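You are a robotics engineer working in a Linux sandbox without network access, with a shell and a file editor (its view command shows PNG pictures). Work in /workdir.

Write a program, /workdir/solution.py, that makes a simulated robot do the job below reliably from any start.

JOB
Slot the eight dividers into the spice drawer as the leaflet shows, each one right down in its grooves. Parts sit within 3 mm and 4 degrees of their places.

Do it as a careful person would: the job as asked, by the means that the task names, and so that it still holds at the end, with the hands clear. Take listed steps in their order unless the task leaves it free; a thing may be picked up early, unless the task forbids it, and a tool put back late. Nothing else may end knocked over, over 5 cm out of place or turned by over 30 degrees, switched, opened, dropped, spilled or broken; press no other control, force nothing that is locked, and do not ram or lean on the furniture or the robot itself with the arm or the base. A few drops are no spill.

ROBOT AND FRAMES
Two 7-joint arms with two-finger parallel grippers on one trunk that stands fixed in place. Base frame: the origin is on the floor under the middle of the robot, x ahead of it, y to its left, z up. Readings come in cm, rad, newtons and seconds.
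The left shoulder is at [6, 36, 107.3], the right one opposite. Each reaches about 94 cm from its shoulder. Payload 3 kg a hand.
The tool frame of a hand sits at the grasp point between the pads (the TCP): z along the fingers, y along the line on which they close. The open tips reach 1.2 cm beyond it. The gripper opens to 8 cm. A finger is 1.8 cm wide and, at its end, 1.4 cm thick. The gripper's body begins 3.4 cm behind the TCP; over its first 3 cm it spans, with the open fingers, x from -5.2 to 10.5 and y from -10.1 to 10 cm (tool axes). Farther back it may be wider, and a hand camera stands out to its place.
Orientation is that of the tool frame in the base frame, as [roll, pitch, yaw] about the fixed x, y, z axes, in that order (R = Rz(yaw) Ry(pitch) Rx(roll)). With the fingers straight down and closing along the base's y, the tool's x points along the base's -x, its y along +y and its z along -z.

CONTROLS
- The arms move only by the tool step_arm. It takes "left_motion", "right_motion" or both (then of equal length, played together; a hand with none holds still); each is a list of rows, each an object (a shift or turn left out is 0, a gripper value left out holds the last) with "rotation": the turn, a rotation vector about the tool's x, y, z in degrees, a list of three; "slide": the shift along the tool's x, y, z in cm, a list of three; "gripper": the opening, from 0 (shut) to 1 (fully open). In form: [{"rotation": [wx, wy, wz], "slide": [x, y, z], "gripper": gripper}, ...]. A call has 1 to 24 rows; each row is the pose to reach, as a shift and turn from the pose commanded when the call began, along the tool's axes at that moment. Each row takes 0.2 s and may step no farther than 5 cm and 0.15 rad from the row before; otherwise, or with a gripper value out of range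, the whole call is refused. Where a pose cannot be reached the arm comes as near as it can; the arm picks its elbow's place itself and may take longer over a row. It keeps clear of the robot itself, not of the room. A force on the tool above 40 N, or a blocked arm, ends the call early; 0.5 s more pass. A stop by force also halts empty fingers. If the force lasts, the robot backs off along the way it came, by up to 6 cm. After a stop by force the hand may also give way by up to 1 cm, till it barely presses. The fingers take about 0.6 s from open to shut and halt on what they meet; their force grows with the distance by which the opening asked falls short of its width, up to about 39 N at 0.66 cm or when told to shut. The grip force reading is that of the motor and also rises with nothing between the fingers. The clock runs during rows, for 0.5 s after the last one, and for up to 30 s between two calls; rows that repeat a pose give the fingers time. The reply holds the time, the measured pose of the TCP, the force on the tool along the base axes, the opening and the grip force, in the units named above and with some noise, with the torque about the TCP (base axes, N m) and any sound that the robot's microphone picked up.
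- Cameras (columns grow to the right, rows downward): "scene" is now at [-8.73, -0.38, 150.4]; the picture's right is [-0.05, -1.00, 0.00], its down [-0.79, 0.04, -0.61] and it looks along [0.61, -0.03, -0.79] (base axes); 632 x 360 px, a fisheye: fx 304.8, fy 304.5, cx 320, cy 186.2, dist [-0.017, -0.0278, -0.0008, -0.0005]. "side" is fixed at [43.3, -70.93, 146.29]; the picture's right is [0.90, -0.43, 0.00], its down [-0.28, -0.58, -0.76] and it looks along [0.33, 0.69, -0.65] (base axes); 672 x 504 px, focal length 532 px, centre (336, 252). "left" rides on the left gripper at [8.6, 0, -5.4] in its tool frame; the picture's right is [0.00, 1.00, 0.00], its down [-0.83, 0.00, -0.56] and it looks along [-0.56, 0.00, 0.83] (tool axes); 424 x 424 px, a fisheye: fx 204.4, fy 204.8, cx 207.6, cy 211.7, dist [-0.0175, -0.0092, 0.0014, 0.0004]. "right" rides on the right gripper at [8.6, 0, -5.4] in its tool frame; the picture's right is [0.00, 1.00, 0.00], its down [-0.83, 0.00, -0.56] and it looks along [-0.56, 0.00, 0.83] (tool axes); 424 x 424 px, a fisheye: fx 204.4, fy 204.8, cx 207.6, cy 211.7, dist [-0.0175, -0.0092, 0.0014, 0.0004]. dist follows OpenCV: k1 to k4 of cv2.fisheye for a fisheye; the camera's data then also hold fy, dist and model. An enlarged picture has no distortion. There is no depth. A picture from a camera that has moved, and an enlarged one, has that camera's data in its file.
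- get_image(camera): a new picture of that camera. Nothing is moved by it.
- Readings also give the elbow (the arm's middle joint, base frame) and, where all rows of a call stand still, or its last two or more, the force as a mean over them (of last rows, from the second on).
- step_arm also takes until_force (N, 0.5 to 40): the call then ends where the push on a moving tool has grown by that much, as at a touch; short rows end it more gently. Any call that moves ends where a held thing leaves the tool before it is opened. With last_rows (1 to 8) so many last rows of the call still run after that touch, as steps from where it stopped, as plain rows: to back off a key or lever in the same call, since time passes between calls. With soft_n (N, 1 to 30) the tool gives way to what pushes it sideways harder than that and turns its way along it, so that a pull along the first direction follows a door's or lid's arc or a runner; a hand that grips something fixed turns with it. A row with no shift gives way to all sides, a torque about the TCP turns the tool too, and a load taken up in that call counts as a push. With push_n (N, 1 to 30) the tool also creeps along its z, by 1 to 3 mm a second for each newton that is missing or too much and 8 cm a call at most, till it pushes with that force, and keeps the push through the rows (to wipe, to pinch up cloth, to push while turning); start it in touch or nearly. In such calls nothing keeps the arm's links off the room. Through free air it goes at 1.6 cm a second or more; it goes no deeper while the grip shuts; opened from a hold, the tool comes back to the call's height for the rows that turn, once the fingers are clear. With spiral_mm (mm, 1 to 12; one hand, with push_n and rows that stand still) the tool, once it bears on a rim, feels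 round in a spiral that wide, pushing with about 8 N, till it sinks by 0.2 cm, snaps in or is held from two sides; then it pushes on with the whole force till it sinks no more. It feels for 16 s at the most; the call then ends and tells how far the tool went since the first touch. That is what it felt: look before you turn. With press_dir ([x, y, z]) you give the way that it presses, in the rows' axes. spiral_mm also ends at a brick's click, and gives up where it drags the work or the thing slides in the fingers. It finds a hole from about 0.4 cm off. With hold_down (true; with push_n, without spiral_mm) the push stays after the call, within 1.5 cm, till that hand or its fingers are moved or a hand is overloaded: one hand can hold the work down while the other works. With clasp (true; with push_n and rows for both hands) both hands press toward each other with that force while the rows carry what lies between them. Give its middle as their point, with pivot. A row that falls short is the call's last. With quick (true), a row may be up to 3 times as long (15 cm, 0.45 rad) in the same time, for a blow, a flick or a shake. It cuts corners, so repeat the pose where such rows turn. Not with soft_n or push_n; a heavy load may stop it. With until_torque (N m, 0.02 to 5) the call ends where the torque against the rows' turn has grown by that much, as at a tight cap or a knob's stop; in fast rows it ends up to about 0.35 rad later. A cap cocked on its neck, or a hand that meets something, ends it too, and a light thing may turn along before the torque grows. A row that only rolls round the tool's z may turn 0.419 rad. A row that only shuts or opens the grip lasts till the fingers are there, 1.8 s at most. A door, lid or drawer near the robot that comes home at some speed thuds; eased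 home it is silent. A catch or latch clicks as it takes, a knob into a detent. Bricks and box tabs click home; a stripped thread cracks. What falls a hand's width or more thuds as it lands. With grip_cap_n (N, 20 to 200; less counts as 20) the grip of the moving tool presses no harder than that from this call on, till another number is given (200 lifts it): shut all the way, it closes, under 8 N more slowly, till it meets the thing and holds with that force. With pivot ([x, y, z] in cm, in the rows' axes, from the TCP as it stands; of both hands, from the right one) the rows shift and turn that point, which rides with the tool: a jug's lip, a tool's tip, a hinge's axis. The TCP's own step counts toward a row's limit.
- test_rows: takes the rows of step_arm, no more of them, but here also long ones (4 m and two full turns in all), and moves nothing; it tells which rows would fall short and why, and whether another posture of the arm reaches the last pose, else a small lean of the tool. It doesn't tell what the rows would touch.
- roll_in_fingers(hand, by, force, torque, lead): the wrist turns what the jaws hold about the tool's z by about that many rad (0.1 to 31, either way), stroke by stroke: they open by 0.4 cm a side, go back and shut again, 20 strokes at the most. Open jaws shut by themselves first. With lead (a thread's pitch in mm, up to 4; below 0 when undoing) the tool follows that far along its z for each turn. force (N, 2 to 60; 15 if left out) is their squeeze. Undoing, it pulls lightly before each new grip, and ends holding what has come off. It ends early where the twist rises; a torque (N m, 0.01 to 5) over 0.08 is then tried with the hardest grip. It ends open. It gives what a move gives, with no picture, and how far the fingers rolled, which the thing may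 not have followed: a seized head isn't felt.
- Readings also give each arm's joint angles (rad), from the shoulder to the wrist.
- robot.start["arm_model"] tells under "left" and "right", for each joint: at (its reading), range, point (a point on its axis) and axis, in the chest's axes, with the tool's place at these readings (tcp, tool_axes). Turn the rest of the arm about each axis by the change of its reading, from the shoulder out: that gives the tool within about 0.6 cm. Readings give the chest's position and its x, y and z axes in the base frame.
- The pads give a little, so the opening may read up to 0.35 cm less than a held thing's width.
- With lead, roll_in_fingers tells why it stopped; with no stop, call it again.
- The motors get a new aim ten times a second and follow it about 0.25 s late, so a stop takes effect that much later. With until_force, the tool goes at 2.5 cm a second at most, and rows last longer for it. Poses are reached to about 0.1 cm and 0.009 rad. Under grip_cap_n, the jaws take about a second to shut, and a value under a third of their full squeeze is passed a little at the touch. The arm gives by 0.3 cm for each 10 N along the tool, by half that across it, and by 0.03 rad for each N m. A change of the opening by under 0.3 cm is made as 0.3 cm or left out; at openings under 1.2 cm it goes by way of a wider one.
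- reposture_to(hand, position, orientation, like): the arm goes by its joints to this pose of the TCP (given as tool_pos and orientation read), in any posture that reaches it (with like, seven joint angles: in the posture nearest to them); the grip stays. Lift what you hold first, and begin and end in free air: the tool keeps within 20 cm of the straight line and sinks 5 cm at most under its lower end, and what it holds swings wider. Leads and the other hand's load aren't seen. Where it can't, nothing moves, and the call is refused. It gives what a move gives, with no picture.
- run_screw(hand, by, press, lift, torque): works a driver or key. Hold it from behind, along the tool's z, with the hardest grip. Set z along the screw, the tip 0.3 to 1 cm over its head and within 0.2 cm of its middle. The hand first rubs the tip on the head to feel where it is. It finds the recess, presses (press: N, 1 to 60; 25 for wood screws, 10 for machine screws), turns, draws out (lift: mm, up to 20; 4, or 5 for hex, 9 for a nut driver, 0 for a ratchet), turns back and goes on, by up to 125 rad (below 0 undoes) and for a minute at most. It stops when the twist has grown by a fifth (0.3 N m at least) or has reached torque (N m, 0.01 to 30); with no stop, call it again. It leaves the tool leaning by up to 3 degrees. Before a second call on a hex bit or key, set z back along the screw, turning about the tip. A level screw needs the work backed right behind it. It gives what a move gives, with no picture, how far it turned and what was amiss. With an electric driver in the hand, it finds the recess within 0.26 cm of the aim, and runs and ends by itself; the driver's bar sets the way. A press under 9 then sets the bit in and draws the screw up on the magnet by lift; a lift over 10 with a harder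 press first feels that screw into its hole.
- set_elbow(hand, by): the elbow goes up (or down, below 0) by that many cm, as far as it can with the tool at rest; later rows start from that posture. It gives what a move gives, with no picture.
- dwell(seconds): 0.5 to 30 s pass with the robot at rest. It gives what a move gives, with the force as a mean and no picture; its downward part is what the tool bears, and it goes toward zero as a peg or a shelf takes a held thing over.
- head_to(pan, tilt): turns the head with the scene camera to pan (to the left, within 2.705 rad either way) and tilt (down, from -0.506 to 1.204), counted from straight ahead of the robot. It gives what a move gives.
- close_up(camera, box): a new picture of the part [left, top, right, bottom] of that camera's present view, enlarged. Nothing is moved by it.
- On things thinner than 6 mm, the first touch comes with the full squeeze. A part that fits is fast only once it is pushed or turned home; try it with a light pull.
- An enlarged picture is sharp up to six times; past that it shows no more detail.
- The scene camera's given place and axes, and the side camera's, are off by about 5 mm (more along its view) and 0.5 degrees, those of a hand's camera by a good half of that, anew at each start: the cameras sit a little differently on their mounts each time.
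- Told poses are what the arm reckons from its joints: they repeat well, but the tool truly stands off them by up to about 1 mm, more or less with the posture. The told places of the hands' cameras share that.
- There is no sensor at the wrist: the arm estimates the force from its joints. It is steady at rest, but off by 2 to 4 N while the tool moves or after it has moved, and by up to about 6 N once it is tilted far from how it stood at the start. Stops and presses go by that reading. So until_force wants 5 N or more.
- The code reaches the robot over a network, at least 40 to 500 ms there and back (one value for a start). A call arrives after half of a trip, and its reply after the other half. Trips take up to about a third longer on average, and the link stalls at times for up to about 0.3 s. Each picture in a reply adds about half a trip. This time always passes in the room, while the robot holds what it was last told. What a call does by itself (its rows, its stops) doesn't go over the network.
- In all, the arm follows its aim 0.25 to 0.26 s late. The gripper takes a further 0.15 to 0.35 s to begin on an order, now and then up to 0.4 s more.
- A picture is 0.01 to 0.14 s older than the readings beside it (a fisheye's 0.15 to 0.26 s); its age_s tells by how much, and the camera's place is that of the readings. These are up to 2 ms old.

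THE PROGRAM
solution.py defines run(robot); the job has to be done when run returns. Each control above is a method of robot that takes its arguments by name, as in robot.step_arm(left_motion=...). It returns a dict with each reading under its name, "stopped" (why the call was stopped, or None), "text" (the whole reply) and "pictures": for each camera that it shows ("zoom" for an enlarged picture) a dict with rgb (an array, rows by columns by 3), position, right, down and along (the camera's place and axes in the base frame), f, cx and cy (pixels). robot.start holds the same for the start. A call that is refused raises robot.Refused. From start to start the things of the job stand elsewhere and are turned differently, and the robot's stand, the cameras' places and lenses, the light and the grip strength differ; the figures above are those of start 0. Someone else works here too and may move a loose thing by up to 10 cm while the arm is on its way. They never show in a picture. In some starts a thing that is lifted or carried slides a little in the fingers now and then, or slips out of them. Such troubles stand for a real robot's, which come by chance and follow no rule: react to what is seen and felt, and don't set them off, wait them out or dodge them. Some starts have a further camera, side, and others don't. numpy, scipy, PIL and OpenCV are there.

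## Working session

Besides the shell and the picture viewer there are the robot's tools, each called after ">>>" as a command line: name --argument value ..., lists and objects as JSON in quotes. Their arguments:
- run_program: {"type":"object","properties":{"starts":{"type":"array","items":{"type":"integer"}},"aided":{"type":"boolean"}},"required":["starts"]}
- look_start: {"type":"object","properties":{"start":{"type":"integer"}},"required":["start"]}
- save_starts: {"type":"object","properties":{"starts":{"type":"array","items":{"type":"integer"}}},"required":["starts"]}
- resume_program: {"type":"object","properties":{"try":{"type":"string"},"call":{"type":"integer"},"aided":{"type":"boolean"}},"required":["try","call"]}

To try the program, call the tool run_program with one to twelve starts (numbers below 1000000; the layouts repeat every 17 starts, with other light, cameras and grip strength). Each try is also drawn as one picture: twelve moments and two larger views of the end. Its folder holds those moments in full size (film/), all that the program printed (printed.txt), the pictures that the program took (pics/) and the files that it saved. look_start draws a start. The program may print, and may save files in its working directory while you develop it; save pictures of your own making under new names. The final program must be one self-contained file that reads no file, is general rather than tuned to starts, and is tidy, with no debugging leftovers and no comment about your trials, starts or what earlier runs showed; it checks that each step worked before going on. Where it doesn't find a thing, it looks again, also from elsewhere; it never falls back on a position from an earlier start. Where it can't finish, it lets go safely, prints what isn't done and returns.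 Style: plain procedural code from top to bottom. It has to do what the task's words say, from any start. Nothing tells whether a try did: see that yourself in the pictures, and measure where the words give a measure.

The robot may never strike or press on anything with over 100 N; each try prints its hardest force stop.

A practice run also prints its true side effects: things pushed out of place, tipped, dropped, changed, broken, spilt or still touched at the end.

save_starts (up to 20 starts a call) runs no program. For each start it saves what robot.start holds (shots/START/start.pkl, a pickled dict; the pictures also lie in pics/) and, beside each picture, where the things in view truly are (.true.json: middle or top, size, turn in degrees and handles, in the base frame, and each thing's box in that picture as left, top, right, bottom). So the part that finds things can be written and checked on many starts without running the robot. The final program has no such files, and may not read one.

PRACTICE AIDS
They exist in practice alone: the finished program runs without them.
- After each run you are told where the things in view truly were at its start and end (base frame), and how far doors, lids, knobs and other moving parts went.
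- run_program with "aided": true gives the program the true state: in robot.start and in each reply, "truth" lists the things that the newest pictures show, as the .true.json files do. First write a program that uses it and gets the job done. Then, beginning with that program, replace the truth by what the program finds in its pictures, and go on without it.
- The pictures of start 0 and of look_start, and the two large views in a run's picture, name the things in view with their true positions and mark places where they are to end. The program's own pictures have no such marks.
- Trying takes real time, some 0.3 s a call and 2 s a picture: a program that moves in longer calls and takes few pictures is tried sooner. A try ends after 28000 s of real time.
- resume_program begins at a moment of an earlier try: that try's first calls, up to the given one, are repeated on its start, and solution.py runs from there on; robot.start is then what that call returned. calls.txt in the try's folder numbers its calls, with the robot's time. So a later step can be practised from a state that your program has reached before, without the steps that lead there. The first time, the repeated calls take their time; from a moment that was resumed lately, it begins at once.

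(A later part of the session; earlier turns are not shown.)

```bash
cd /workdir; cat src/10_head.py src/20_shapes.py
```

```text
"""Slot the eight dividers into the spice drawer as its leaflet shows.

The drawer, the two stands and the dividers are found by fitting their shapes to the edges in the pictures.
The drawer is drawn into reach, the dividers go in in the leaflet's order (long, cross, short), each is
checked in its place, and the drawer is slid back. Lengths are in cm, poses are 4 x 4 matrices in the base frame.
"""
import itertools

import cv2
import numpy as np
from numpy.linalg import inv, norm
from scipy.ndimage import gaussian_filter1d, maximum_filter1d
from scipy.spatial.transform import Rotation

# The furniture and the parts. The drawer's frame lies on the table under the middle of its inside, with x to the
# right as seen from its front. A divider's frame lies in the middle of its top edge, with x along it.
TABLE = 74.0
FLOOR, RIM, PANEL, BASE = 0.8, 6.0, 6.8, 0.9
HALF_WIDE, HALF_DEEP = 17.0, 11.6
COLUMNS, ROWS = 5.6 * np.arange(-2, 3), np.array([-3.8, 3.8])
HEIGHT, THICK, GROOVE, CHAMFER, CORNER = 5.0, 0.6, 0.66, 0.15, 0.2
TOP = FLOOR + HEIGHT
LENGTH = {"long": 33.9, "cross": 23.1, "short": 9.3}
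SLOTS = {"long": COLUMNS, "cross": ROWS, "short": np.array([3.1])}
LANES = (-6.75, -2.25, 2.25, 6.75)

# The four ways round in which a divider has the same outline but for its slots.
FLIPS = [np.array([[x, 0, 0, 0], [0, x * z, 0, 0], [0, 0, z, (z - 1) * HEIGHT / 2], [0, 0, 0, 1]])
         for z in (1, -1) for x in (1, -1)]

# The leaflet: kind, place and heading in the drawer of each divider, step by step.
LEAFLET = ([("long", 0.0, y, 0) for y in ROWS]
           + [("cross", COLUMNS[i], 0.0, 90) for i in (0, 1, 2, 4)]
           + [("short", COLUMNS[3], 6.9, -90), ("short", COLUMNS[3], -6.9, 90)])

# Where a divider may be held, counted from its middle toward the hand's camera, with the drawback of each spot,
# and how far under its top edge the grasp point lies.
HOLDS = {"long": ((2.8, 0), (8.4, 0.5), (-2.8, 0.5), (14, 5)), "cross": ((5.7, 0), (7.5, 0.7), (9.5, 2.5), (2.2, 5)),
         "short": ((0, 0), (2.6, 1))}
BITE = 0.9

# Where a divider that lies flat may be taken across its height.
FLAT_HOLDS = {"long": (2.8, 8.4, 13.5), "cross": (1.5, 5.7, 9), "short": (3.6,)}

# The robot. SIDE is +1 for the left arm, and DOWN is the tool with its fingers down and its camera toward -x.
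SIDE = {"left": 1, "right": -1}
DOWN = np.diag([-1.0, 1.0, -1.0, 1.0])

# What the faces are made of, and their tones (log brightness, warmth, greenness) when upright and when level.
WOOD, FELT, GREEN, BAMBOO, DARK, STEEL, SHADE, DESK, HAND, SLOT, BLOCK = range(11)
TONE = np.array([[[4.42, 0.79, 0.03], [4.88, 0.65, 0.07]], [[4.30, 0.03, 0.03]] * 2, [[4.30, 0.44, 0.30]] * 2,
                 [[4.45, 0.78, 0.14], [5.10, 0.57, 0.125]], [[3.90, 0.76, 0.01], [4.40, 0.68, 0.0]],
                 [[4.90, 0.10, 0.03]] * 2, [[3.70, 0.70, 0.02]] * 2, [[4.75, 0.65, 0.04]] * 2, [[5.0, 0.0, 0.0]] * 2,
                 [[3.90, 0.78, 0.14]] * 2, [[3.89, 0.77, 0.04], [4.70, 0.71, 0.05]]])
TONE_SPREAD = np.array([0.3, 0.12, 0.04])
TO_TONE = np.array([[1 / 3, 1.0, -0.5], [1 / 3, 0.0, 1.0], [1 / 3, -1.0, -0.5]])

# How far a fit may move a thing along and about its own axes (cm, rad), as standard deviations.
ON_TABLE = np.array([3.0, 3.0, 0.08, 0.002, 0.002, 0.2])
ROUGHLY_ON_TABLE = np.array([3.0, 3.0, 0.3, 0.006, 0.006, 0.2])
IN_LANE = np.array([0.5, 0.08, 0.03, 0.03, 0.002, 0.008])
IN_GROOVES = np.array([0.05, 0.03, 0.5, 0.002, 0.03, 0.002])
IN_FINGERS = np.array([1.0, 0.1, 0.3, 0.001, 0.05, 0.005])
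LOOSE = np.array([0.5, 0.5, 0.5, 0.1, 0.1, 0.1])
CAMERA_PLAY = np.array([0.3, 0.3, 0.3, 0.006, 0.006, 0.006])
import pickle  # DBG
LOG, KEPT = open('log.txt', 'w'), []  # DBG
def log(*a): LOG.write(' '.join(map(str, a)) + '\n'); LOG.flush()  # DBG
def say(p): return '(%.2f %.2f %.2f | %.2f %.2f %.2f)' % (*p[:3, 3], *Rotation.from_matrix(p[:3, :3]).as_euler('xyz', degrees=True)[::-1])  # DBG
def keep(pic): KEPT.append(pic); pic['n'] = len(KEPT) - 1  # DBG
def note(name, **what):  # DBG
    light = lambda p: {k: (v.astype(np.uint8) if k == 'rgb' else v) for k, v in p.items()}  # DBG
    what['pics'] = [light(p) for p in what.get('pics', [])]  # DBG
    pickle.dump(what, open('n%03d_%s.pkl' % (len(KEPT), name), 'wb'))  # DBG


# ---------------------------------------------------------------- poses

def frame(x=0.0, y=0.0, z=0.0, yaw=0.0, pitch=0.0, roll=0.0):
    """The pose at this place, turned by these angles in degrees."""
    pose = np.eye(4)
    pose[:3, :3] = Rotation.from_euler("xyz", [roll, pitch, yaw], degrees=True).as_matrix()
    pose[:3, 3] = x, y, z
    return pose


def nudge(step):
    """The pose given by a shift and a rotation vector."""
    pose = np.eye(4)
    pose[:3, :3] = Rotation.from_rotvec(step[3:]).as_matrix()
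    pose[:3, 3] = step[:3]
    return pose


def step_between(start, end):
    """The shift and rotation vector, along the first pose's axes, that lead to the second."""
    change = inv(start) @ end
    return np.append(change[:3, 3], Rotation.from_matrix(change[:3, :3]).as_rotvec())


def place(pose, points):
    return np.asarray(points, float) @ pose[:3, :3].T + pose[:3, 3]


def raised(pose, by):
    return frame(z=by) @ pose


def yaw_of(pose):
    return np.degrees(np.arctan2(pose[1, 0], pose[0, 0]))


def levelled(pose, z=TABLE):
    return frame(pose[0, 3], pose[1, 3], z, yaw_of(pose))


def wrapped(angle):
    return (angle + 180) % 360 - 180


def unit(vectors):
    return vectors / np.maximum(norm(vectors, axis=-1, keepdims=True), 1e-9)


# ---------------------------------------------------------------- shapes

def board(axis, along, across, height, stuff, chamfers=(0, 0, 0, 0), ends=None):
    """An upright convex board that runs along x (axis 0) or y; its chamfers go round from the first low corner."""
    (a, b), (near, far), (low, high), c = sorted(along), sorted(across), height, chamfers
    ring = [(a, low + c[0]), (a + c[0], low), (b - c[1], low), (b, low + c[1]),
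            (b, high - c[2]), (b - c[2], high), (a + c[3], high), (a, high - c[3])]
    ring = np.array([p for p, q in zip(ring, ring[1:] + ring[:1]) if p != q], float)
    order = [axis, 1 - axis, 2]
    front, back = (np.insert(ring, 1, side, axis=1)[:, order] for side in (near, far))
    run = unit(np.roll(ring, -1, 0) - ring)
    normals = np.vstack([np.column_stack([run[:, 1], 0 * run[:, 0], -run[:, 0]]), [[0, -1, 0], [0, 1, 0]]])[:, order]
    planes = np.column_stack([normals, np.append((normals[:-2] * front).sum(1), [-near, far])])
    pairs = (front, np.roll(front, -1, 0)), (back, np.roll(back, -1, 0)), (front, back)
    faces = np.where(abs(normals[:, axis]) > 0.9, stuff if ends is None else ends, stuff)
    return np.resize(planes, (10, 4)), np.resize(faces, 10), np.concatenate([np.stack(p, 1) for p in pairs])


def thing(kind, boards, pose=None):
    """A rigid thing made of boards; its pose is None as long as it has not been found."""
    planes, faces, edges = zip(*boards)
    corners = np.concatenate(edges).reshape(-1, 3)
    return {"kind": kind, "pose": pose, "planes": np.array(planes, np.float32), "faces": np.array(faces),
            "edges": np.concatenate(edges), "low": corners.min(0), "high": corners.max(0)}


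def pieces(half, gaps):
    """The stretches that are left of a length when grooves are cut at these places."""
    return list(zip([-half, *(gaps + GROOVE / 2)], [*(gaps - GROOVE / 2), half]))


def make_drawer():
    boards = [board(0, (-HALF_WIDE, HALF_WIDE), (-HALF_DEEP, HALF_DEEP), (0, FLOOR), FELT),
              board(0, (-18.8, 18.8), (-13.99, -12.4), (0, PANEL), WOOD),
              board(0, (-18.8, 18.8), (-14.0, -13.99), (0, PANEL), GREEN),
              board(0, (-5.95, 5.95), (-16.2, -15.5), (3.35, 4.05), STEEL)]
    walls = (0, HALF_WIDE, HALF_DEEP, COLUMNS), (1, HALF_DEEP - 0.4, HALF_WIDE, ROWS)
    for side, (axis, half, out, grooves) in itertools.product((-1, 1), walls):
        boards.append(board(axis, (-half - 0.8, half + 0.8), (side * out, side * (out + 0.8)), (0, RIM), WOOD))
        boards.append(board(axis, (1 - half, half - 1), (side * out, side * (out - 0.004)), (0, RIM - 0.01), SHADE))
        boards += [board(axis, piece, (side * out, side * (out - 0.4)), (FLOOR, RIM), WOOD,
                         (0, 0, CHAMFER, CHAMFER), SHADE) for piece in pieces(half, grooves)]
    return thing("drawer", boards)


def make_divider(kind):
    across, boards = (-THICK / 2, THICK / 2), []
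    for i, piece in enumerate(pieces(LENGTH[kind] / 2, SLOTS[kind])):
        first, last = CORNER * (i == 0), CORNER * (i == len(SLOTS[kind]))
        chamfers = (first, last, last or CHAMFER, first or CHAMFER)
        chamfers = chamfers if kind == "long" else chamfers[::-1]
        boards.append(board(0, piece, across, (-HEIGHT, 0), BAMBOO, chamfers, SLOT if kind == "long" else None))
    bridge = (-HEIGHT, -HEIGHT / 2) if kind == "long" else (-HEIGHT / 2, 0)
    boards += [board(0, (x - GROOVE / 2, x + GROOVE / 2), across, bridge, BAMBOO) for x in SLOTS[kind]]
    return thing(kind, boards)


def make_stand(half, blocks):
    boards = [board(0, (-8.95, 8.95), (-half, half), (0, BASE), DARK)]
    for x, y, side in itertools.product(LANES, blocks, (-1, 1)):
        boards.append(board(1, (y - 1.08, y + 1.08), (x + side * 0.41, x + side * 1.26), (BASE, 2.5), BLOCK))
    return thing("stand", boards)


def make_hand(pose, opening):
    """A generous outline of the gripper: what lies behind it in a picture is not used."""
    boards = [board(0, (-2.6, 2.6), (-10.3, 10.3), (-12, -3.2), HAND)]
    for side in (-1, 1):
        inner = side * opening / 2
        boards.append(board(0, (-1.15, 1.15), (inner, inner + side * 1.9), (-1.2, 1.5), HAND))
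        boards.append(board(0, (-1.3, 1.3), (inner + side * 0.5, inner + side * 3.1), (-3.3, -0.3), HAND))
    return thing("hand", boards, pose)


def handle(pose):
    """A thing without edges: at the head of a group, it gives the axes along and about which the group is moved."""
    return {"pose": pose, "edges": np.zeros((0, 2, 3))}


def corners_of(item, pose=None):
    """The eight corners of the box round a thing."""
    return place(item["pose"] if pose is None else pose, list(itertools.product(*zip(item["low"], item["high"]))))


def centre_of(item):
    return corners_of(item).mean(0)


def apart(item, pose):
    """How far the farthest corner of a thing is from where it would be at this pose."""
    return norm(corners_of(item) - corners_of(item, pose), axis=1).max()


def move_together(group, pose):
    """Gives the first thing of the group this pose and takes the others along."""
    change = pose @ inv(group[0]["pose"])
    for item in group:
        item["pose"] = change @ item["pose"]
```

```bash
cd /workdir; cat src/30_see.py
```

```text
# ---------------------------------------------------------------- seeing

def project(pic, points):
    """Columns and rows at which these points show in a picture."""
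    x, y, z = np.moveaxis((points - pic["eye"][:3, 3]) @ pic["eye"][:3, :3], -1, 0)
    scale = 1 / np.maximum(z, 1e-3)
    if pic.get("model") == "fisheye":
        off = np.hypot(x, y) + 1e-9
        angle = np.arctan2(off, z)
        scale = angle * np.polyval([*pic["dist"][::-1], 1], angle ** 2) / off
    return np.stack([pic["f"] * x * scale + pic["cx"], pic.get("fy", pic["f"]) * y * scale + pic["cy"]], -1)


def in_view(pic, points):
    pixels = project(pic, points)
    ahead = unit(points - pic["eye"][:3, 3]) @ pic["eye"][:3, 2] > (0.56 if pic.get("model") == "fisheye" else 0.3)
    return ahead & (pixels > 3).all(-1) & (pixels < np.array(pic["rgb"].shape[1::-1]) - 4).all(-1)


def colours(pic, pixels):
    pixels = pixels.astype(np.float32)
    return cv2.remap(pic["rgb"], pixels[..., 0], pixels[..., 1], cv2.INTER_LINEAR, borderMode=cv2.BORDER_REPLICATE)


def cast(things, eye, rays):
    """Distance, stuff and normal of what each ray from the eye meets first, the table top included."""
    stuff, normal = np.full(len(rays), DESK), np.tile([0.0, 0.0, 1.0], (len(rays), 1))
    with np.errstate(divide="ignore", invalid="ignore"):
        depth = np.where(rays[:, 2] < -1e-3, (TABLE - eye[2]) / rays[:, 2], 1e4)
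        for item in things:
            origin = place(inv(item["pose"]), eye).astype(np.float32)
            local = (rays @ item["pose"][:3, :3]).astype(np.float32)
            low, high = (item["low"] - origin) / local, (item["high"] - origin) / local
            near = np.flatnonzero(np.minimum(low, high).max(1) < np.minimum(np.maximum(low, high).min(1), depth))
            normals = item["planes"][..., :3].transpose(1, 0, 2)
            facing = normals @ local[near].T
            reach = (item["planes"][..., 3].T - normals @ origin)[..., None] / facing
            entries = np.where(facing < 0, reach, -np.inf)
            entry = entries.max(0)
            entry[(entry < 0) | (entry >= np.where(facing >= 0, reach, np.inf).min(0))] = np.inf
            ray = np.flatnonzero(entry.min(0) < depth[near])
            first = entry[:, ray].argmin(0)
            face = entries[:, first, ray].argmax(0)
            depth[near[ray]], stuff[near[ray]] = entry[first, ray], item["faces"][first, face]
            normal[near[ray]] = normals[face, first] @ item["pose"][:3, :3].T
    return depth, stuff, normal


def tone_of(stuff, normal):
    level = np.where(stuff == BAMBOO, normal[:, 2].clip(0), normal[:, 2] > 0.85)[:, None]
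    return (TONE[stuff, 0] * (1 - level) + TONE[stuff, 1] * level) / TONE_SPREAD


def outline(pic, group, scene):
    """Points on those edges of the group that the picture should show, with the change of tone across each."""
    eye = pic["eye"][:3, 3]
    edges = np.concatenate([place(item["pose"], item["edges"]) for item in group])
    run, sight = edges[:, 1] - edges[:, 0], edges.mean(1) - eye
    span = norm(np.cross(run, sight), axis=1) / (sight ** 2).sum(1) * pic["f"]
    count = np.where(span > 2.5, np.minimum(np.ceil(span / 6), 5 * norm(run, axis=1) + 3), 0).astype(int)
    edge = np.repeat(np.arange(len(edges)), count)
    share = (np.concatenate([np.arange(n) for n in count]) + 0.5) / count[edge]
    points = edges[edge, 0] + share[:, None] * run[edge]
    keep = np.intersect1d(np.flatnonzero(in_view(pic, points)), np.unique(points.round(2), True, axis=0)[1])
    points, along, length = points[keep], unit(run[edge[keep]]), norm(run[edge[keep]], axis=1)
    across, distance = unit(np.cross(along, points - eye)), norm(points - eye, axis=1)
    pixel = project(pic, points)
    lengthwise = unit(project(pic, points + 0.01 * along) - pixel)
    crosswise = (project(pic, points + 0.01 * across) - pixel) / 0.01
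    crosswise -= lengthwise * (crosswise * lengthwise).sum(1, keepdims=True)
    size = 1 / np.maximum(norm(crosswise, axis=1), 1e-3)
    hits = [cast(scene + pic["hands"], eye, unit(points + by * size[:, None] * across - eye))
            for by in (-0.02, 0.02, -1.5, 1.5)]
    gap = np.minimum(hits[0][0], hits[1][0]) - distance
    keep = abs(gap) < 0.05
    for depth, stuff, _ in hits[2:]:
        keep &= (stuff != HAND) | (depth > distance)
    for (depth, stuff, normal), (other_depth, other_stuff, other_normal) in (hits[:2], hits[2:]):
        keep &= (stuff != other_stuff) | ((normal * other_normal).sum(1) < 0.9) | (abs(depth - other_depth) > 1)
    marks = {"point": points, "across": across, "size": size, "pixel": pixel, "lengthwise": lengthwise,
             "crosswise": unit(crosswise), "change": tone_of(*hits[3][1:]) - tone_of(*hits[2][1:]),
             "worth": np.where(length < 0.7, 3, 1), "either": (hits[2][1] == BAMBOO) & (hits[3][1] == BAMBOO)}
    return {name: values[keep] for name, values in marks.items()}


def scan(pic, marks, reach):
    """Across each edge point, every half pixel: the slope of the colour, and its part that is as expected."""
    steps = np.arange(-2 * reach, 2 * reach + 1) / 2
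    line = marks["pixel"][:, None] + steps[:, None] * marks["crosswise"][:, None]
    strip = np.mean([colours(pic, line + by * marks["lengthwise"][:, None]) for by in range(-2, 3)], axis=0)
    slope = 2 * gaussian_filter1d(strip, 1.6, axis=1, order=1, mode="nearest")
    tones = slope / (gaussian_filter1d(strip, 2, axis=1, mode="nearest") + 8) @ TO_TONE / TONE_SPREAD
    expected = (tones * unit(marks["change"])[:, None]).sum(2)
    return steps, norm(slope, axis=2), np.where(marks["either"][:, None], abs(tones[..., 0]), expected)


def find_edges(pic, marks, reach):
    """Adds to the marks how far off (cm) the nearest fitting edge in the picture lies, and how much it counts."""
    steps, slope, expected = scan(pic, marks, reach + 2)
    clear = norm(marks["change"], axis=1)
    peak = (slope >= np.roll(slope, 1, 1)) & (slope > np.roll(slope, -1, 1)) & (abs(steps) <= reach) & (slope > 2.5)
    peak &= (expected > 0.04) | (clear[:, None] < 1.2)
    merit = peak * np.minimum(slope, 25) * np.exp(-1.5 * (steps / reach) ** 2)
    best = merit.argmax(1).clip(1, len(steps) - 2)
    before, at, after = (slope[np.arange(len(best)), best + by] for by in (-1, 0, 1))
    marks["off"] = (steps[best] + 0.25 * (before - after) / np.minimum(before - 2 * at + after, -1e-6)) * marks["size"]
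    marks["weight"] = peak.any(1) * np.minimum(at / 12, 1) * np.clip(clear, 0.5, 1)
    return marks


def leverage(marks, pose):
    """How far each edge point moves across its edge for a shift along, or a turn about, the axes of a pose."""
    turning = np.cross(marks["point"] - pose[:3, 3], marks["across"])
    return np.hstack([marks["across"] @ pose[:3, :3], turning @ pose[:3, :3]])


def outlines(pics, group, scene):
    pairs = [(pic, outline(pic, group, scene)) for pic in pics]
    return [(pic, marks) for pic, marks in pairs if len(marks["size"])]


def sweep(pics, group, scene, ranges, slack=0.0):
    """Moves the group, within these ranges along and about its axes, to where most of its edges are met."""
    free = np.flatnonzero(ranges)
    ticks = np.array(list(itertools.product(np.linspace(-1, 1, 17), repeat=len(free))), np.float32)
    grid, votes = ticks * np.asarray(ranges, np.float32)[free], np.zeros(len(ticks))
    for pic, marks in outlines(pics, group, scene):
        lever = (leverage(marks, group[0]["pose"])[:, free] / marks["size"][:, None]).astype(np.float32)
        farthest = abs(lever) @ grid[-1]
        reach = int(min(farthest.max(), 160)) + 6
        steps, _, expected = scan(pic, marks, reach)
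        weights = norm(marks["change"], axis=1).clip(0, 2) * marks["worth"]
        for row, arm, blur, weight in zip(expected, lever, farthest / 16 + slack / marks["size"], weights):
            row = gaussian_filter1d(maximum_filter1d(np.tanh(row / 0.3).clip(-0.2, 1), 1 + 2 * int(blur)), 1 + blur)
            votes += weight * np.interp(grid @ arm, steps, row - row.mean(), 0, 0)
    step = np.zeros(6)
    step[free] = grid[np.argmax(votes - 0.01 * np.ptp(votes) * (ticks ** 2).sum(1))]
    move_together(group, group[0]["pose"] @ nudge(step))


def solve(lever, off, spread, weight, strayed, play):
    """The step that best removes the offsets, heeding no outliers, for a thing that has strayed from its anchor."""
    lever, off, step = lever / spread[:, None], off / spread, np.zeros(len(play))
    for width in (6, 3, 2, 1.5, 1.5):
        trust = weight / (1 + ((off - lever @ step) / width) ** 2) / 6
        step = np.linalg.solve(lever.T * trust @ lever + np.diag(play ** -2.0),
                               lever.T * trust @ off - strayed / play ** 2)
    return step


def joined(all_marks):
    """Offsets, their spreads and their weights, of several pictures in one row."""
    off, size, weight = (np.concatenate([m[name] for m in all_marks]) for name in ("off", "size", "weight"))
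    return off, np.hypot(0.5 * size, 0.008), weight


def support(pics, group, scene):
    """The share of the group's clear edges that the pictures show just where they are expected."""
    met = clear = 0
    for pic, marks in outlines(pics, group, scene):
        marks = find_edges(pic, marks, 2)
        counts = norm(marks["change"], axis=1) > 1.5
        met += (counts & (marks["weight"] > 0) & (abs(marks["off"]) < np.hypot(marks["size"], 0.02))).sum()
        clear += counts.sum()
    return met / (clear + 5)


def fit(pics, group, scene, play, anchor=None, reaches=(5, 3, 2, 2)):
    """Moves the group onto the edges in the pictures, staying near the anchor pose; returns its support."""
    anchor = group[0]["pose"] if anchor is None else anchor
    for reach in reaches:
        found = [find_edges(pic, marks, reach) for pic, marks in outlines(pics, group, scene)]
        if not found:
            return 0.0
        pose = group[0]["pose"]
        lever = np.vstack([leverage(marks, pose) for marks in found])
        move_together(group, pose @ nudge(solve(lever, *joined(found), step_between(anchor, pose), play)))
    return support(pics, group, scene)


def agreement(pics, group, scene):
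    """How closely the pictures show the edges of the group, from 0 to 1, with the short ones counting more."""
    found = [find_edges(pic, marks, 4) for pic, marks in outlines(pics, group, scene)]
    if not found:
        return 0.0
    off, spread, weight = joined(found)
    worth = np.concatenate([marks["worth"] for marks in found])
    return (worth * weight * np.exp(-0.5 * (off / spread) ** 2 / worth)).sum() / worth.sum()


def best_fit(pics, group, scene, play, guesses):
    """Fits the group from each guess: a pose, the sweeps from there and a handicap. It is left at the best."""
    tried = []
    for pose, sweeps, handicap in guesses:
        move_together(group, pose)
        for ranges in sweeps:
            sweep(pics, group, scene, ranges)
        fit(pics, group, scene, play)
        tried.append((agreement(pics, group, scene) - handicap, group[0]["pose"]))
    move_together(group, max(tried, key=lambda trial: trial[0])[1])
    log('   tried', np.round([t[0] for t in tried], 2))  # DBG
    return support(pics, group, scene)


def fit_held(pics, part, scene):
    """Moves a divider onto its edges in the pictures of the hand that holds it; returns its support."""
    group = [handle(pics[0]["tool"]), part]
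    sweep(pics, group, scene, (0, 0.35, 0, 0, 0, 0.012))
    pose, near, far = group[0]["pose"], (0.4, 0, 0.2, 0, 0.03, 0), (1.4, 0, 0.8, 0, 0.14, 0)
    return best_fit(pics, group, scene, IN_FINGERS, [(pose, [], 0), (pose, [near], 0.03), (pose, [far, near], 0.06)])


def turn_right_way(pics, part, flips, handicap=0.0):
    """Turns a divider's pose by that one of the flips after which the pictures show its slots best."""
    depth = -HEIGHT / 2 + (0.5 if part["kind"] == "long" else -0.5)
    spots = np.array([[[x + aside, 0, depth] for aside in (-0.9, 0, 0.9)] for x in SLOTS[part["kind"]]])
    poses, contrasts = [part["pose"] @ flip for flip in flips], []
    for pose in poses:
        contrast = 0.0
        for pic in pics:
            points = place(pose, spots + [0, THICK / 2 * np.sign(place(inv(pose), pic["eye"][:3, 3])[1]), 0])
            tones = plan_tones(pic, points)
            contrast += (norm(tones[:, ::2] - tones[:, 1:2], axis=2).min(1) * in_view(pic, points).all(1)).mean()
        contrasts.append(contrast - handicap * bool(contrasts))
    log('   flips', np.round(contrasts, 1))  # DBG
    part["pose"] = poses[np.argmax(contrasts)]


def plan_grid(x_range, y_range, z, cell):
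    x, y = np.meshgrid(np.arange(*x_range, cell), np.arange(*y_range, cell), indexing="ij")
    return np.dstack([x, y, np.full(x.shape, z)])


def plan_tones(pic, grid):
    """The tones that the picture shows at the points of a grid."""
    return np.log(colours(pic, project(pic, grid)) + 8) @ TO_TONE / TONE_SPREAD


def candidates(pic, group, middle, within, yaws):
    """The likeliest poses of a group near a spot on the table, by matching how it would look from above."""
    cell, half, z, eye = 0.5, norm(group[0]["high"][:2]) + 2, TABLE + TOP, pic["eye"][:3, 3]
    centre = middle - (middle - eye[:2]) * TOP / 2 / (eye[2] - TABLE)
    grid, patch = (plan_grid(*(centre + np.array([[-size], [size]])).T, z, cell) for size in (half + within, half))
    seen = cv2.GaussianBlur(plan_tones(pic, grid).astype(np.float32), (0, 0), 1.0)
    rays, found = unit(patch.reshape(-1, 3) - eye), []
    for yaw in yaws:
        move_together(group, frame(*middle, TABLE, yaw))
        _, stuff, normal = cast(group, eye, rays)
        model = cv2.GaussianBlur(tone_of(stuff, normal).reshape(patch.shape).astype(np.float32), (0, 0), 1.0)
        mask = cv2.dilate((stuff != DESK).reshape(patch.shape[:2]).astype(np.float32), np.ones((7, 7)))
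        likeness = np.nan_to_num(cv2.matchTemplate(seen, model, cv2.TM_CCOEFF_NORMED, mask=mask), posinf=0)
        _, score, _, (col, row) = cv2.minMaxLoc(likeness)
        found.append((score, frame(*(middle + grid[row, col, :2] - patch[0, 0, :2]), TABLE, yaw)))
    return sorted(found, key=lambda pair: -pair[0])


def search(pic, group, others, spots, within):
    """Looks for a group round these spots, apart from the others, and leaves it at the best pose; returns its support."""
    tried = []
    for spot in spots:
        _, rough = candidates(pic, group, np.array(spot), within, range(0, 360, 10))[0]
        taken = any(norm((rough - other["pose"])[:2, 3]) < 8 for other in others)
        for score, pose in candidates(pic, group, rough[:2, 3], 4, range(0, 360, 6))[:4]:
            move_together(group, pose)
            sweep([pic], group, group + others, (2, 2, 0, 0, 0, 0.08))
            share = fit([pic], group, group + others, ROUGHLY_ON_TABLE) - taken
            tried.append((share + score, share, group[0]["pose"]))
    _, share, pose = max(tried, key=lambda trial: trial[0])
    move_together(group, pose)
    return share


def table_edge(pic, before):
    """Where along x the table's front edge runs: the strongest step from the floor's tone to a warmer one."""
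    x, y = pic["eye"][:2, 3]
    grid = plan_grid((x - 16, before), (y - 15, y + 15), TABLE, 0.25)
    tones = np.where(in_view(pic, grid)[..., None], plan_tones(pic, grid), np.nan)
    slope = gaussian_filter1d(tones, 2, axis=0, order=1, mode="nearest")
    step = np.median(np.nan_to_num(slope[..., 1]), axis=1)
    return grid[step.argmax(), 0, 0], step.max()


def heights(scene, grid):
    """How high the known things stand at the points of a grid."""
    eye = grid.mean((0, 1)) + [0, 0, 2000]
    rays = unit(grid.reshape(-1, 3) - eye)
    return (eye[2] + cast(scene, eye, rays)[0] * rays[:, 2]).reshape(grid.shape[:2]).astype(np.float32)


def read_off(chart, grid, points):
    """The values that a chart over a grid has under these points."""
    index = np.rint((points[..., :2] - grid[0, 0, :2]) / (grid[1, 0, 0] - grid[0, 0, 0])).astype(int)
    return chart[index[..., 0].clip(0, len(grid) - 1), index[..., 1].clip(0, grid.shape[1] - 1)]


def stray_bamboo(pic, scene, grid):
    """Along the rays through a grid: how much the picture speaks for a further divider, and from what height on."""
    eye = pic["eye"][:3, 3]
    rays = unit(grid.reshape(-1, 3) - eye)
    depth, stuff, normal = cast(scene + pic["hands"], eye, rays)
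    stuff, level = stuff.reshape(grid.shape[:2]), normal[:, 2].reshape(grid.shape[:2]) > 0.85
    light, warm, green = cv2.GaussianBlur(plan_tones(pic, grid) * TONE_SPREAD, (0, 0), 1).transpose(2, 0, 1)
    seen = in_view(pic, grid) & (stuff != HAND)
    desk = seen & (stuff == DESK) & (warm > np.percentile(warm[seen], 40))
    light, green = light - np.median(light[desk]), green - np.median(green[desk])
    bamboo = np.clip((green + 0.03 * light.clip(0, 0.5) - 0.028) / 0.015, -1, 1)
    known = cv2.dilate(np.isin(stuff, (BAMBOO, SLOT, GREEN)).astype(np.uint8), np.ones((3, 3))) > 0
    worth = np.where(known, 0.1 + 0.5 * (light > 0.2) * ~level, 1)
    gain = seen * np.where(bamboo > 0, bamboo * worth, bamboo)
    return gain.astype(np.float32), (eye[2] + depth * rays[:, 2]).reshape(stuff.shape)


def stray_score(views, grid, ground, part, centres, turns):
    """How much stray bamboo a divider covers in all views at each of these places, low down and clear of the ground."""
    half = LENGTH[part["kind"]] / 2 - 0.3
    lattice = np.array([[x, 0, z] for x in np.linspace(-half, half, 12) for z in (-2.2, 0, 2.2)])
    points = centres[:, None] + lattice @ turns.transpose(0, 2, 1)
    score = -2.0 * (points[..., 2] < read_off(ground, grid, points)).mean(1)
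    score -= np.interp(centres[:, 2] - TABLE, (0, 8.5, 20), (0, 0.2, 6))
    for eye, gain, behind in views:
        through = eye + (points - eye) * (grid[0, 0, 2] - eye[2]) / (points[..., 2:] - eye[2])
        area = abs(np.cross(through[:, -3] - through[:, 0], through[:, 2] - through[:, 0])[:, 2])
        shown = points[..., 2] > read_off(behind, grid, through) - 0.3
        score += (read_off(gain, grid, through) * shown).mean(1) * (area / 2 / half + THICK) / HEIGHT / len(views)
    return score


def stray_pose(views, grid, ground, part, roll, spot, chance):
    """A pose near a spot at which a divider explains the stray bamboo, by a random search that narrows down."""
    half = LENGTH[part["kind"]] / 2
    centres = chance.normal(spot, [1 + half / 4, 1 + half / 4, 2], (4000, 3))
    turns = Rotation.from_euler("xyz", chance.normal([roll, 0, 0], [15, 200 / half, 999], (4000, 3)), degrees=True)
    for spread in np.geomspace(2, 0.1, 14):
        blurred = [(eye, cv2.GaussianBlur(gain, (0, 0), 1.5 * spread), behind) for eye, gain, behind in views]
        best = np.repeat(np.argsort(-stray_score(blurred, grid, ground, part, centres, turns.as_matrix()))[:40], 20)
        steps = chance.normal(0, spread / 2, (len(best), 6)) * [1, 1, 1, 1 / 3, 1 / half, 1 / half]
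        centres, turns = centres[best] + steps[:, :3], turns[best] * Rotation.from_rotvec(steps[:, 3:])
    return nudge(np.append(centres[0], turns[0].as_rotvec())) @ frame(z=HEIGHT / 2)


def fit_loose(pics, part, scene, chance):
    """Finds how a divider lies that has fallen near its last pose; returns how well edges and colours bear it out."""
    last, tried = part["pose"][:2, 3], []
    grid = plan_grid(*(last + np.array([[-36], [36]])).T, TABLE + 3, 0.25)
    views = [(pic["eye"][:3, 3], *stray_bamboo(pic, scene, grid)) for pic in pics]
    ground = cv2.erode(heights(scene, grid), np.ones((3, 3)))
    likely = cv2.GaussianBlur(np.mean([gain.clip(0.1) - 0.099 for _, gain, _ in views], axis=0), (0, 0), 8)
    likely = (likely * np.exp(-(norm(grid[..., :2] - last, axis=2) / 16) ** 2)).ravel() ** 2
    spots = chance.choice(grid.reshape(-1, 3), 16, p=likely / likely.sum())
    poses = [stray_pose(views, grid, ground, part, roll, spot, chance) for roll, spot in zip((0, 45, 90, 135) * 4, spots)]
    for _ in range(2):
        for part["pose"] in poses:
            fit(pics, [part], scene + [part], LOOSE, reaches=(6, 4, 3, 2, 2))
            score = stray_score(views, grid, ground, part, centre_of(part)[None], part["pose"][None, :3, :3])[0]
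            score -= any(norm(centre_of(part) - centre_of(item)) < 1 for item in scene if item["kind"] == part["kind"])
            tried.append((agreement(pics, [part], scene + [part]) + score, part["pose"]))
        tried.sort(key=lambda trial: -trial[0])
        poses = [pose @ flip for _, pose in tried[:4] for flip in FLIPS]
    part["pose"] = tried[0][1]
    return tried[0][0]
```

```bash
cd /workdir; cat src/40_robot.py src/50_plan.py
```

```text
# ---------------------------------------------------------------- the robot

class Trouble(Exception):
    """A step did not go as planned."""


def pose_in(reading, hand):
    roll, pitch, yaw = np.degrees(reading[hand + "_orientation"])
    return frame(*reading[hand + "_tool_pos"], yaw, pitch, roll)


def tool(job, hand):
    return pose_in(job["now"], hand)


def opening(job, hand):
    return job["now"][hand + "_gripper_width"]


def twist(job, hand, poses):
    """The tool's heading in degrees, and how far that lies from the middle of the range of the last joint."""
    out = poses[..., :2, 3] - job["shoulder"][hand][:2]
    middle = np.degrees(np.arctan2(out[..., 1], out[..., 0])) - 45 * SIDE[hand]
    off = wrapped(np.degrees(np.arctan2(-poses[..., 0, 1], poses[..., 1, 1])) - middle)
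    return middle + off, off


def margin(job, hand, poses):
    """How much nearer than its utmost reach the arm has these tool poses, in cm."""
    back = poses[..., :3, 3] - 20.7 * poses[..., :3, 2] - job["shoulder"][hand]
    along = (back * poses[..., :3, 2]).sum(-1)
    spare = 71.9 - np.hypot(along, np.sqrt((back ** 2).sum(-1) - along ** 2) - 8.8)
    return np.minimum(spare, (156 - abs(twist(job, hand, poses)[1])) / 3)


def rows_to(job, hand, goal, pace):
    """Rows along the straight way to a pose, eased at both ends and turning the way that the wrist allows."""
    start = tool(job, hand)
    turn = twist(job, hand, goal)[0] - twist(job, hand, start)[0]
    rest = step_between(np.eye(4), goal @ frame(yaw=turn) @ inv(start))[3:]
    shift = goal[:3, 3] - start[:3, 3]
    count = int(np.ceil(1.5 * max(norm(shift) / pace, (abs(np.radians(turn)) + norm(rest)) / 0.14, 0.1)))
    rows = []
    for t in np.arange(1, min(count, 22) + 1) / count:
        t = t * t * (3 - 2 * t)
        pose = nudge(np.append([0, 0, 0], t * rest)) @ start @ frame(yaw=-t * turn)
        pose[:3, 3] = start[:3, 3] + t * shift
        step = step_between(start, pose)
        rows.append({"slide": step[:3].tolist(), "rotation": np.degrees(step[3:]).tolist()})
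    return rows, count <= 22


def move(job, hand, goal, pace=4.8, grip=None, rest=0, **limits):
    """Takes the tool to a pose, at most so many cm a row; tells whether it went all the way without a stop."""
    for _ in range(5):
        rows, last = rows_to(job, hand, goal, pace)
        rows += rows[-1:] * (rest * last)
        if grip is not None:
            rows[0] = dict(rows[0], gripper=grip)
        job["now"] = job["robot"].step_arm(**{hand + "_motion": rows}, **limits)
        log('  move', hand, say(goal @ DOWN), 'err', np.round(step_between(goal, tool(job, hand)) * [1, 1, 1, 100, 100, 100], 2), job['now'][hand + '_force'], job['now'][hand + '_moment'], opening(job, hand), job['now'][hand + '_finger_force'], job['now']['stopped'], job['now']['text'][-200:] if 'thud' in job['now']['text'] or 'sound' in job['now']['text'] else '')  # DBG
        if job["now"]["stopped"] or last:
            break
    return not job["now"]["stopped"]


def go(job, hand, goal, **how):
    """A move through free air, which must arrive."""
    free = move(job, hand, goal, **how)
    off = step_between(goal, tool(job, hand))
    if not free or norm(off[:3]) > 1 or norm(off[3:]) > 0.05:
        raise Trouble(f"the {hand} hand did not get where it was sent")


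def settle(job, hand, goal):
    """Corrects the tool's pose until its readings agree closely with the goal."""
    for _ in range(3):
        off = step_between(goal, tool(job, hand))
        if norm(off[:2]) < 0.05 and abs(off[2]) < 0.12 and abs(off[3:]).max() < 0.0045:
            break
        go(job, hand, goal)


def press_down(job, hand, goal):
    """Lowers the tool toward a pose until something bears it; past a mere brush it goes on in a short, slow step."""
    free = job["now"][hand + "_force"][2]
    for _ in range(4):
        if move(job, hand, goal, pace=0.5, until_force=7, rest=2):
            break
        above = tool(job, hand)[2, 3] - goal[2, 3]
        go(job, hand, raised(tool(job, hand), -np.clip(above, 0, 0.3)), pace=0.1, rest=2)
        if above < 0.5 or job["now"][hand + "_force"][2] - free > 6:
            break


def set_grip(job, hand, width):
    job["now"] = job["robot"].step_arm(**{hand + "_motion": [{"gripper": width / 8}]})
    log('  grip', hand, opening(job, hand), job['now'][hand + '_finger_force'], job['now'][hand + '_force'], job['now']['stopped'])  # DBG


def free_hands(job):
    return [hand for hand in SIDE if not job["held"] or job["held"]["hand"] != hand]


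def other(hand):
    return "left" if hand == "right" else "right"


def lift_clear(job, hand):
    """Takes a hand straight up until it, and a divider in it, pass over everything."""
    lowest = tool(job, hand)[2, 3] - 4.1
    if hand not in free_hands(job):
        lowest = min(lowest, corners_of(job["held"]["part"], tool(job, hand) @ inv(job["held"]["grip"]))[:, 2].min())
    if lowest < TABLE + 9:
        move(job, hand, raised(tool(job, hand), TABLE + 9.8 - lowest), pace=2.5)


def let_go(job, hand):
    """Opens the fingers a little and draws them straight back."""
    set_grip(job, hand, min(opening(job, hand) + 1.2, 8))
    move(job, hand, tool(job, hand) @ frame(z=-5), pace=2.5)


def park(job, hand):
    """Takes a hand up and aside, out of the head's sight line and of the other arm's way."""
    aside = frame(52, 46 * SIDE[hand], 108) @ DOWN
    if norm(tool(job, hand)[:3, 3] - aside[:3, 3]) > 2:
        lift_clear(job, hand)
        move(job, hand, aside)


def use(job, hand):
    """Clears the other arm out of this one's way."""
    park(job, other(hand))


def picture(job, camera, within=None, points=None):
    """A new picture: the camera's whole view, or the part of an earlier one round these points, enlarged."""
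    if within is None:
        reply = job["robot"].get_image(camera=camera)
        pic = dict(reply["pictures"][camera])
        pic['truth'] = reply.get('truth')  # DBG
    else:
        pixels, size = project(within, points), np.array(within["rgb"].shape[1::-1])
        half = np.clip(np.ptp(pixels, axis=0) / 2, size[0] / 12, size / 2)
        middle = np.clip((pixels.min(0) + pixels.max(0)) / 2, half, size - half)
        box = np.append(middle - half, middle + half).astype(int).tolist()
        pic = dict(job["robot"].close_up(camera=camera, box=box)["pictures"]["zoom"])
    pic["rgb"], pic["eye"] = np.asarray(pic["rgb"], np.float32), np.eye(4)
    pic["eye"][:3] = np.column_stack([pic[name] for name in ("right", "down", "along", "position")])
    pic["hands"] = [make_hand(tool(job, hand), opening(job, hand)) for hand in SIDE]
    if camera in SIDE:
        pic["tool"] = tool(job, camera)
        pic["eye"] = pic["tool"] @ job["mount"][camera] @ inv(pic["tool"]) @ pic["eye"]
    keep(pic)  # DBG
    return pic


# ---------------------------------------------------------------- planning

def seat(drawer_pose, slot):
    """The pose of the divider that stands right down in this place of the leaflet."""
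    _, x, y, heading = slot
    return drawer_pose @ frame(x, y, TOP, heading)


def seats(drawer_pose, slot):
    """The ways round in which a divider fits its place."""
    return [seat(drawer_pose, slot) @ frame(yaw=turn) for turn in ((0,) if slot[0] == "short" else (0, 180))]


def grips(kind):
    """Tool poses on a divider's top edge that leave the fingers room in the drawer, and how awkward each is."""
    poses, costs = [], []
    for (back, cost), heading, lean in itertools.product(HOLDS[kind], (0, 180), (0, 7, -7, 14, -14)):
        pose = frame(yaw=heading) @ frame(-back, 0, -BITE, pitch=-lean) @ DOWN
        if min(abs(pose[0, 3] - SLOTS[kind])) > 1.5:
            poses.append(pose)
            costs.append(cost + abs(lean) / 7)
    return np.array(poses), np.array(costs)


def ease_of(job, hand, poses):
    """How well the arm reaches these poses and the places right above them."""
    spare = np.minimum(margin(job, hand, poses), margin(job, hand, raised(poses, 10)))
    return np.where(spare < 0.7, spare - 100, np.minimum(spare, 2.5) * 2 + np.minimum(spare, 5) / 2)


def best_ways(job, part, slot, drawer_poses):
    """For each pose of the drawer: the ease of the best way to take a divider to its place, and all the ways."""
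    held = job["held"] if job["held"] and job["held"]["part"] is part else None
    poses, costs = (held["grip"][None], 0) if held else grips(part["kind"])
    ways, ease = [], []
    for hand in [held["hand"]] if held else SIDE:
        taking = np.inf if held else ease_of(job, hand, part["pose"] @ poses)
        for goal in seats(np.eye(4), slot):
            ease.append(np.minimum(taking, ease_of(job, hand, drawer_poses[:, None] @ (goal @ poses))) - costs)
            ways += [(hand, grip, goal) for grip in poses]
    ease = np.hstack(ease)
    return ease.max(1), [ways[i] for i in ease.argmax(1)]


def gap(item, poses, others):
    """The least distance, seen from above, between a thing at each of these poses and the other things."""
    own = poses[:, None, :2, :3] @ corners_of(item, np.eye(4))[..., None]
    own = own[..., 0] + poses[:, None, :2, 3]
    least = np.full(len(poses), np.inf)
    for other in others:
        axes = np.concatenate([poses[:, :2, :2], np.broadcast_to(other["pose"][:2, :2], (len(poses), 2, 2))], axis=2)
        mine, theirs = own @ axes, corners_of(other)[:, :2] @ axes
        apart = np.maximum(mine.min(1) - theirs.max(1), theirs.min(1) - mine.max(1))
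        least = np.minimum(least, apart.max(1))
    return least


def standing(job):
    """All that is known to stand on the table beside the drawer."""
    return [item for group in job["stands"] for item in group]


def eases(job, slots, drawer_poses):
    """For each of these places and each pose of the drawer: how easily a divider of its kind is put in."""
    parts = standing(job) + ([job["held"]["part"]] if job["held"] else [])
    return np.array([np.max([best_ways(job, part, slot, drawer_poses)[0] for part in parts
                             if part["kind"] == slot[0]], axis=0) for slot in slots])


def worst_ease(job, slots, drawer_poses):
    return eases(job, slots, drawer_poses).min(0)


def in_the_way(job):
    return standing(job) + ([job["loose"]] if job["loose"] else [])


def slides(job):
    """The poses to which the drawer can be slid, clear of the other things and safe on the table, and their efforts."""
    drawer = job["drawer"][0]
    start, rear = levelled(drawer["pose"]), corners_of(drawer, job["home"])[:, 0].max()
    shifts = np.array(list(itertools.product(np.arange(-24, 25, 1.5), range(-12, 13, 2), range(-30, 31, 5))))
    for share in (1, 0.25, 0.5, 0.75, 1):
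        poses = np.tile(start, (len(shifts), 1, 1))
        poses[:, :3, :3] = start[:3, :3] @ Rotation.from_rotvec(share * np.radians(shifts) * [0, 0, 1]).as_matrix()
        poses[:, :2, 3] += share * shifts[:, :2]
        ahead = poses[:, 0] @ np.column_stack([corners_of(drawer, np.eye(4)), np.ones(8)]).T
        rests = poses[:, 0] @ np.array([[x, y, 0, 1] for x in (-12, 12) for y in (-10, 10)]).T
        fine = (ahead.max(1) < max(rear, corners_of(drawer, start)[:, 0].max()) + 0.01) & (rests.min(1) >= job["edge"])
        for item in in_the_way(job):
            fine &= gap(drawer, poses, [item]) > min(gap(drawer, start[None], [item])[0], 1.2) - 0.01
        fine |= ~shifts.any(1)
        shifts, poses = shifts[fine], poses[fine]
    return poses, abs(shifts) @ [0.03, 0.06, 0.06]


def drawer_spot(job, slots):
    """The pose to which the drawer can be slid and at which these places are easiest to reach, and that ease."""
    poses, efforts = slides(job)
    ease = eases(job, slots, poses)
    best = np.argmax(ease.min(0) + ease.mean(0) - efforts)
    log('spot', say(poses[best]), np.round(ease[:, best], 1), len(poses), 'now', eases(job, slots, levelled(job['drawer'][0]['pose'])[None])[:, 0].round(1))  # DBG
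    return poses[best], ease[:, best].min()


def wall_grip(job, goal):
    """The hand and its pose on a wall of the drawer that reach well and slide it to a pose with the least twisting."""
    across = (-14.2, -8.4, -2.8, 2.8, 8.4, 14.2)
    walls = [(x, -12.6, 0, 2.8) for x in across] + [(x, 11.8, 0, 1.2) for x in across]
    walls += [(x, y, 90, 1.2) for x in (-17.2, 17.2) for y in (-7.6, 0, 7.6)]
    ends, options = np.array([levelled(job["drawer"][0]["pose"]), goal]), []
    right, back, turning = unit(step_between(*ends)[[0, 1, 5]] * [1, 1, 13])
    for hand, (x, y, heading, width), turn, lean in itertools.product(free_hands(job), walls, (0, 180), (0, 8, -8)):
        grip = frame(x, y, RIM - 0.1, heading + turn) @ frame(pitch=-lean) @ DOWN
        fingers = thing("fingers", [board(0, (-1, 1), (-width / 2 - 3, width / 2 + 3), (0, 1), HAND)])
        if gap(fingers, ends @ grip, in_the_way(job)).min() > 0.3 and np.ptp(twist(job, hand, ends @ grip)[0]) < 120:
            twisting, leading = abs(13 * turning - x * back + (y + 2) * right), x * right + (y + 2) * back
            ease = ease_of(job, hand, ends @ grip).min() - abs(lean) / 4 - 0.5 * twisting + 0.1 * leading
            options.append((ease, hand, grip, width))
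    ease, hand, grip, width = max(options, key=lambda option: option[0], default=(-100, None, None, None))
    if ease < -50:
        raise Trouble("the drawer is out of reach")
    return hand, grip, width


def flat_grips(kind):
    """Tool poses that take a divider across its height from either face, and how awkward each is."""
    poses, costs = [], []
    for x, end, face, heading, lean, deep in itertools.product(FLAT_HOLDS[kind], (-1, 1), (-90, 90), (0, 180),
                                                               (0, 12, -12), (0.48, 1.1)):
        poses.append(frame(end * x, 0, -HEIGHT / 2, roll=face) @ frame(0, 0, 1.5 - deep, heading, lean) @ DOWN)
        costs.append(3 + x / 6 + abs(lean) / 6 - deep)
    return np.array(poses), np.array(costs)


def has_room(ground, grid, poses, width):
    """Whether the hand, opened for this width, comes down to each of these poses clear of the ground's heights."""
    gape = width / 2 + 0.8
    blocks = [((-0.9, 0.9), (gape - 0.7, gape + 1.4), 1.2), ((-1.2, 1.2), (gape + 1.4, gape + 2.6), -1),
              ((-2.6, 2.6), (0, 10.1), -3.2), ((-6.5, 10.5), (0, 2), -4.4)]
    points = np.array([[x, side * y, z - back, 1] for xs, ys, z in blocks for side in (-1, 1) for back in (0, 2)
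                       for x in np.arange(xs[0], xs[1] + 0.3, 0.6) for y in np.arange(ys[0], ys[1] + 0.3, 0.6)])
    points = (poses @ points.T).transpose(0, 2, 1)
    return (poses[:, 2, 2] < -0.64) & ((points[..., 2] - read_off(ground, grid, points)).min(1) > -0.12)


def pick_up_ways(job, part, slot, scene):
    """The ways to take a loose divider, best first: the hand, its grip, how far it stands askew to that grip, and
    the grip by which the other hand then takes over a divider that lay flat."""
    (upright, upright_costs), (flat, flat_costs) = grips(part["kind"]), flat_grips(part["kind"])
    goals, options = np.array(seats(job["drawer"][0]["pose"], slot)), []
    placing = {hand: ease_of(job, hand, goals[:, None] @ upright).max(0).clip(-10) - upright_costs for hand in SIDE}
    palms = [poses[:, 0] @ np.array([[0, 0, -3.4, 1], [0, 0, -10, 1]]).T for poses in (flat, upright)]
    between = abs(palms[0][:, None, :, None] - palms[1][None, :, None, :]).min((2, 3))
    grid = plan_grid(*(part["pose"][:2, 3] + np.array([[-30], [30]])).T, TABLE, 0.2)
    ground = cv2.dilate(heights(scene, grid), np.ones((3, 3)))
    for hand, roll in itertools.product(SIDE, (0, -1, 1, -2, 2)):
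        askew = frame(roll=14 * roll)
        ease = ease_of(job, hand, part["pose"] @ upright @ askew) + placing[hand] - 2 * abs(roll)
        room = has_room(ground, grid, part["pose"] @ upright @ askew, THICK)
        options += [(ease[i], hand, upright[i], askew, None) for i in np.flatnonzero(room)]
        askew = frame(z=0.3 * abs(roll), roll=8 * roll)
        ease = placing[other(hand)] + np.where(between > 6, np.minimum(between, 10) - 10, -100)
        ease = ease + (ease_of(job, hand, part["pose"] @ flat @ askew) - flat_costs - 2 * abs(roll))[:, None]
        room = has_room(ground, grid, part["pose"] @ flat @ askew, HEIGHT)
        options += [(ease[i].max(), hand, flat[i], askew, upright[ease[i].argmax()]) for i in np.flatnonzero(room)]
    options.sort(key=lambda option: -option[0])
    log('pick_up_way', len(options), sum(o[0] > -50 for o in options), [(round(o[0], 1), o[1], say(o[2]), say(o[3]), None if o[4] is None else say(o[4])) for o in options[:1]])  # DBG
    return [option[1:] for option in options if option[0] > -50]


def meeting(job):
    """The pose of the held divider over the drawer at which both hands, leaning toward each other, reach it best."""
    hand, grip, then = (job["held"][name] for name in ("hand", "grip", "then"))
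    spots = list(itertools.product((6, 9, 12), (-30, -15, 0, 15, 30), (0, 180), (-45, 45)))
    poses = np.array([frame(job["edge"] + x, 0, TABLE + 20, yaw + turn, roll=roll) for x, yaw, turn, roll in spots])
    ease = np.array([x / 3 - abs(yaw) / 10 for x, yaw, _, _ in spots])
    for name, tools in ((hand, poses @ grip), (other(hand), poses @ then)):
        ease += np.where((tools[:, 1, 2] * SIDE[name] < 0) & (tools[:, 2, 2] < 0), ease_of(job, name, tools), -1000)
    return poses[ease.argmax()]
```

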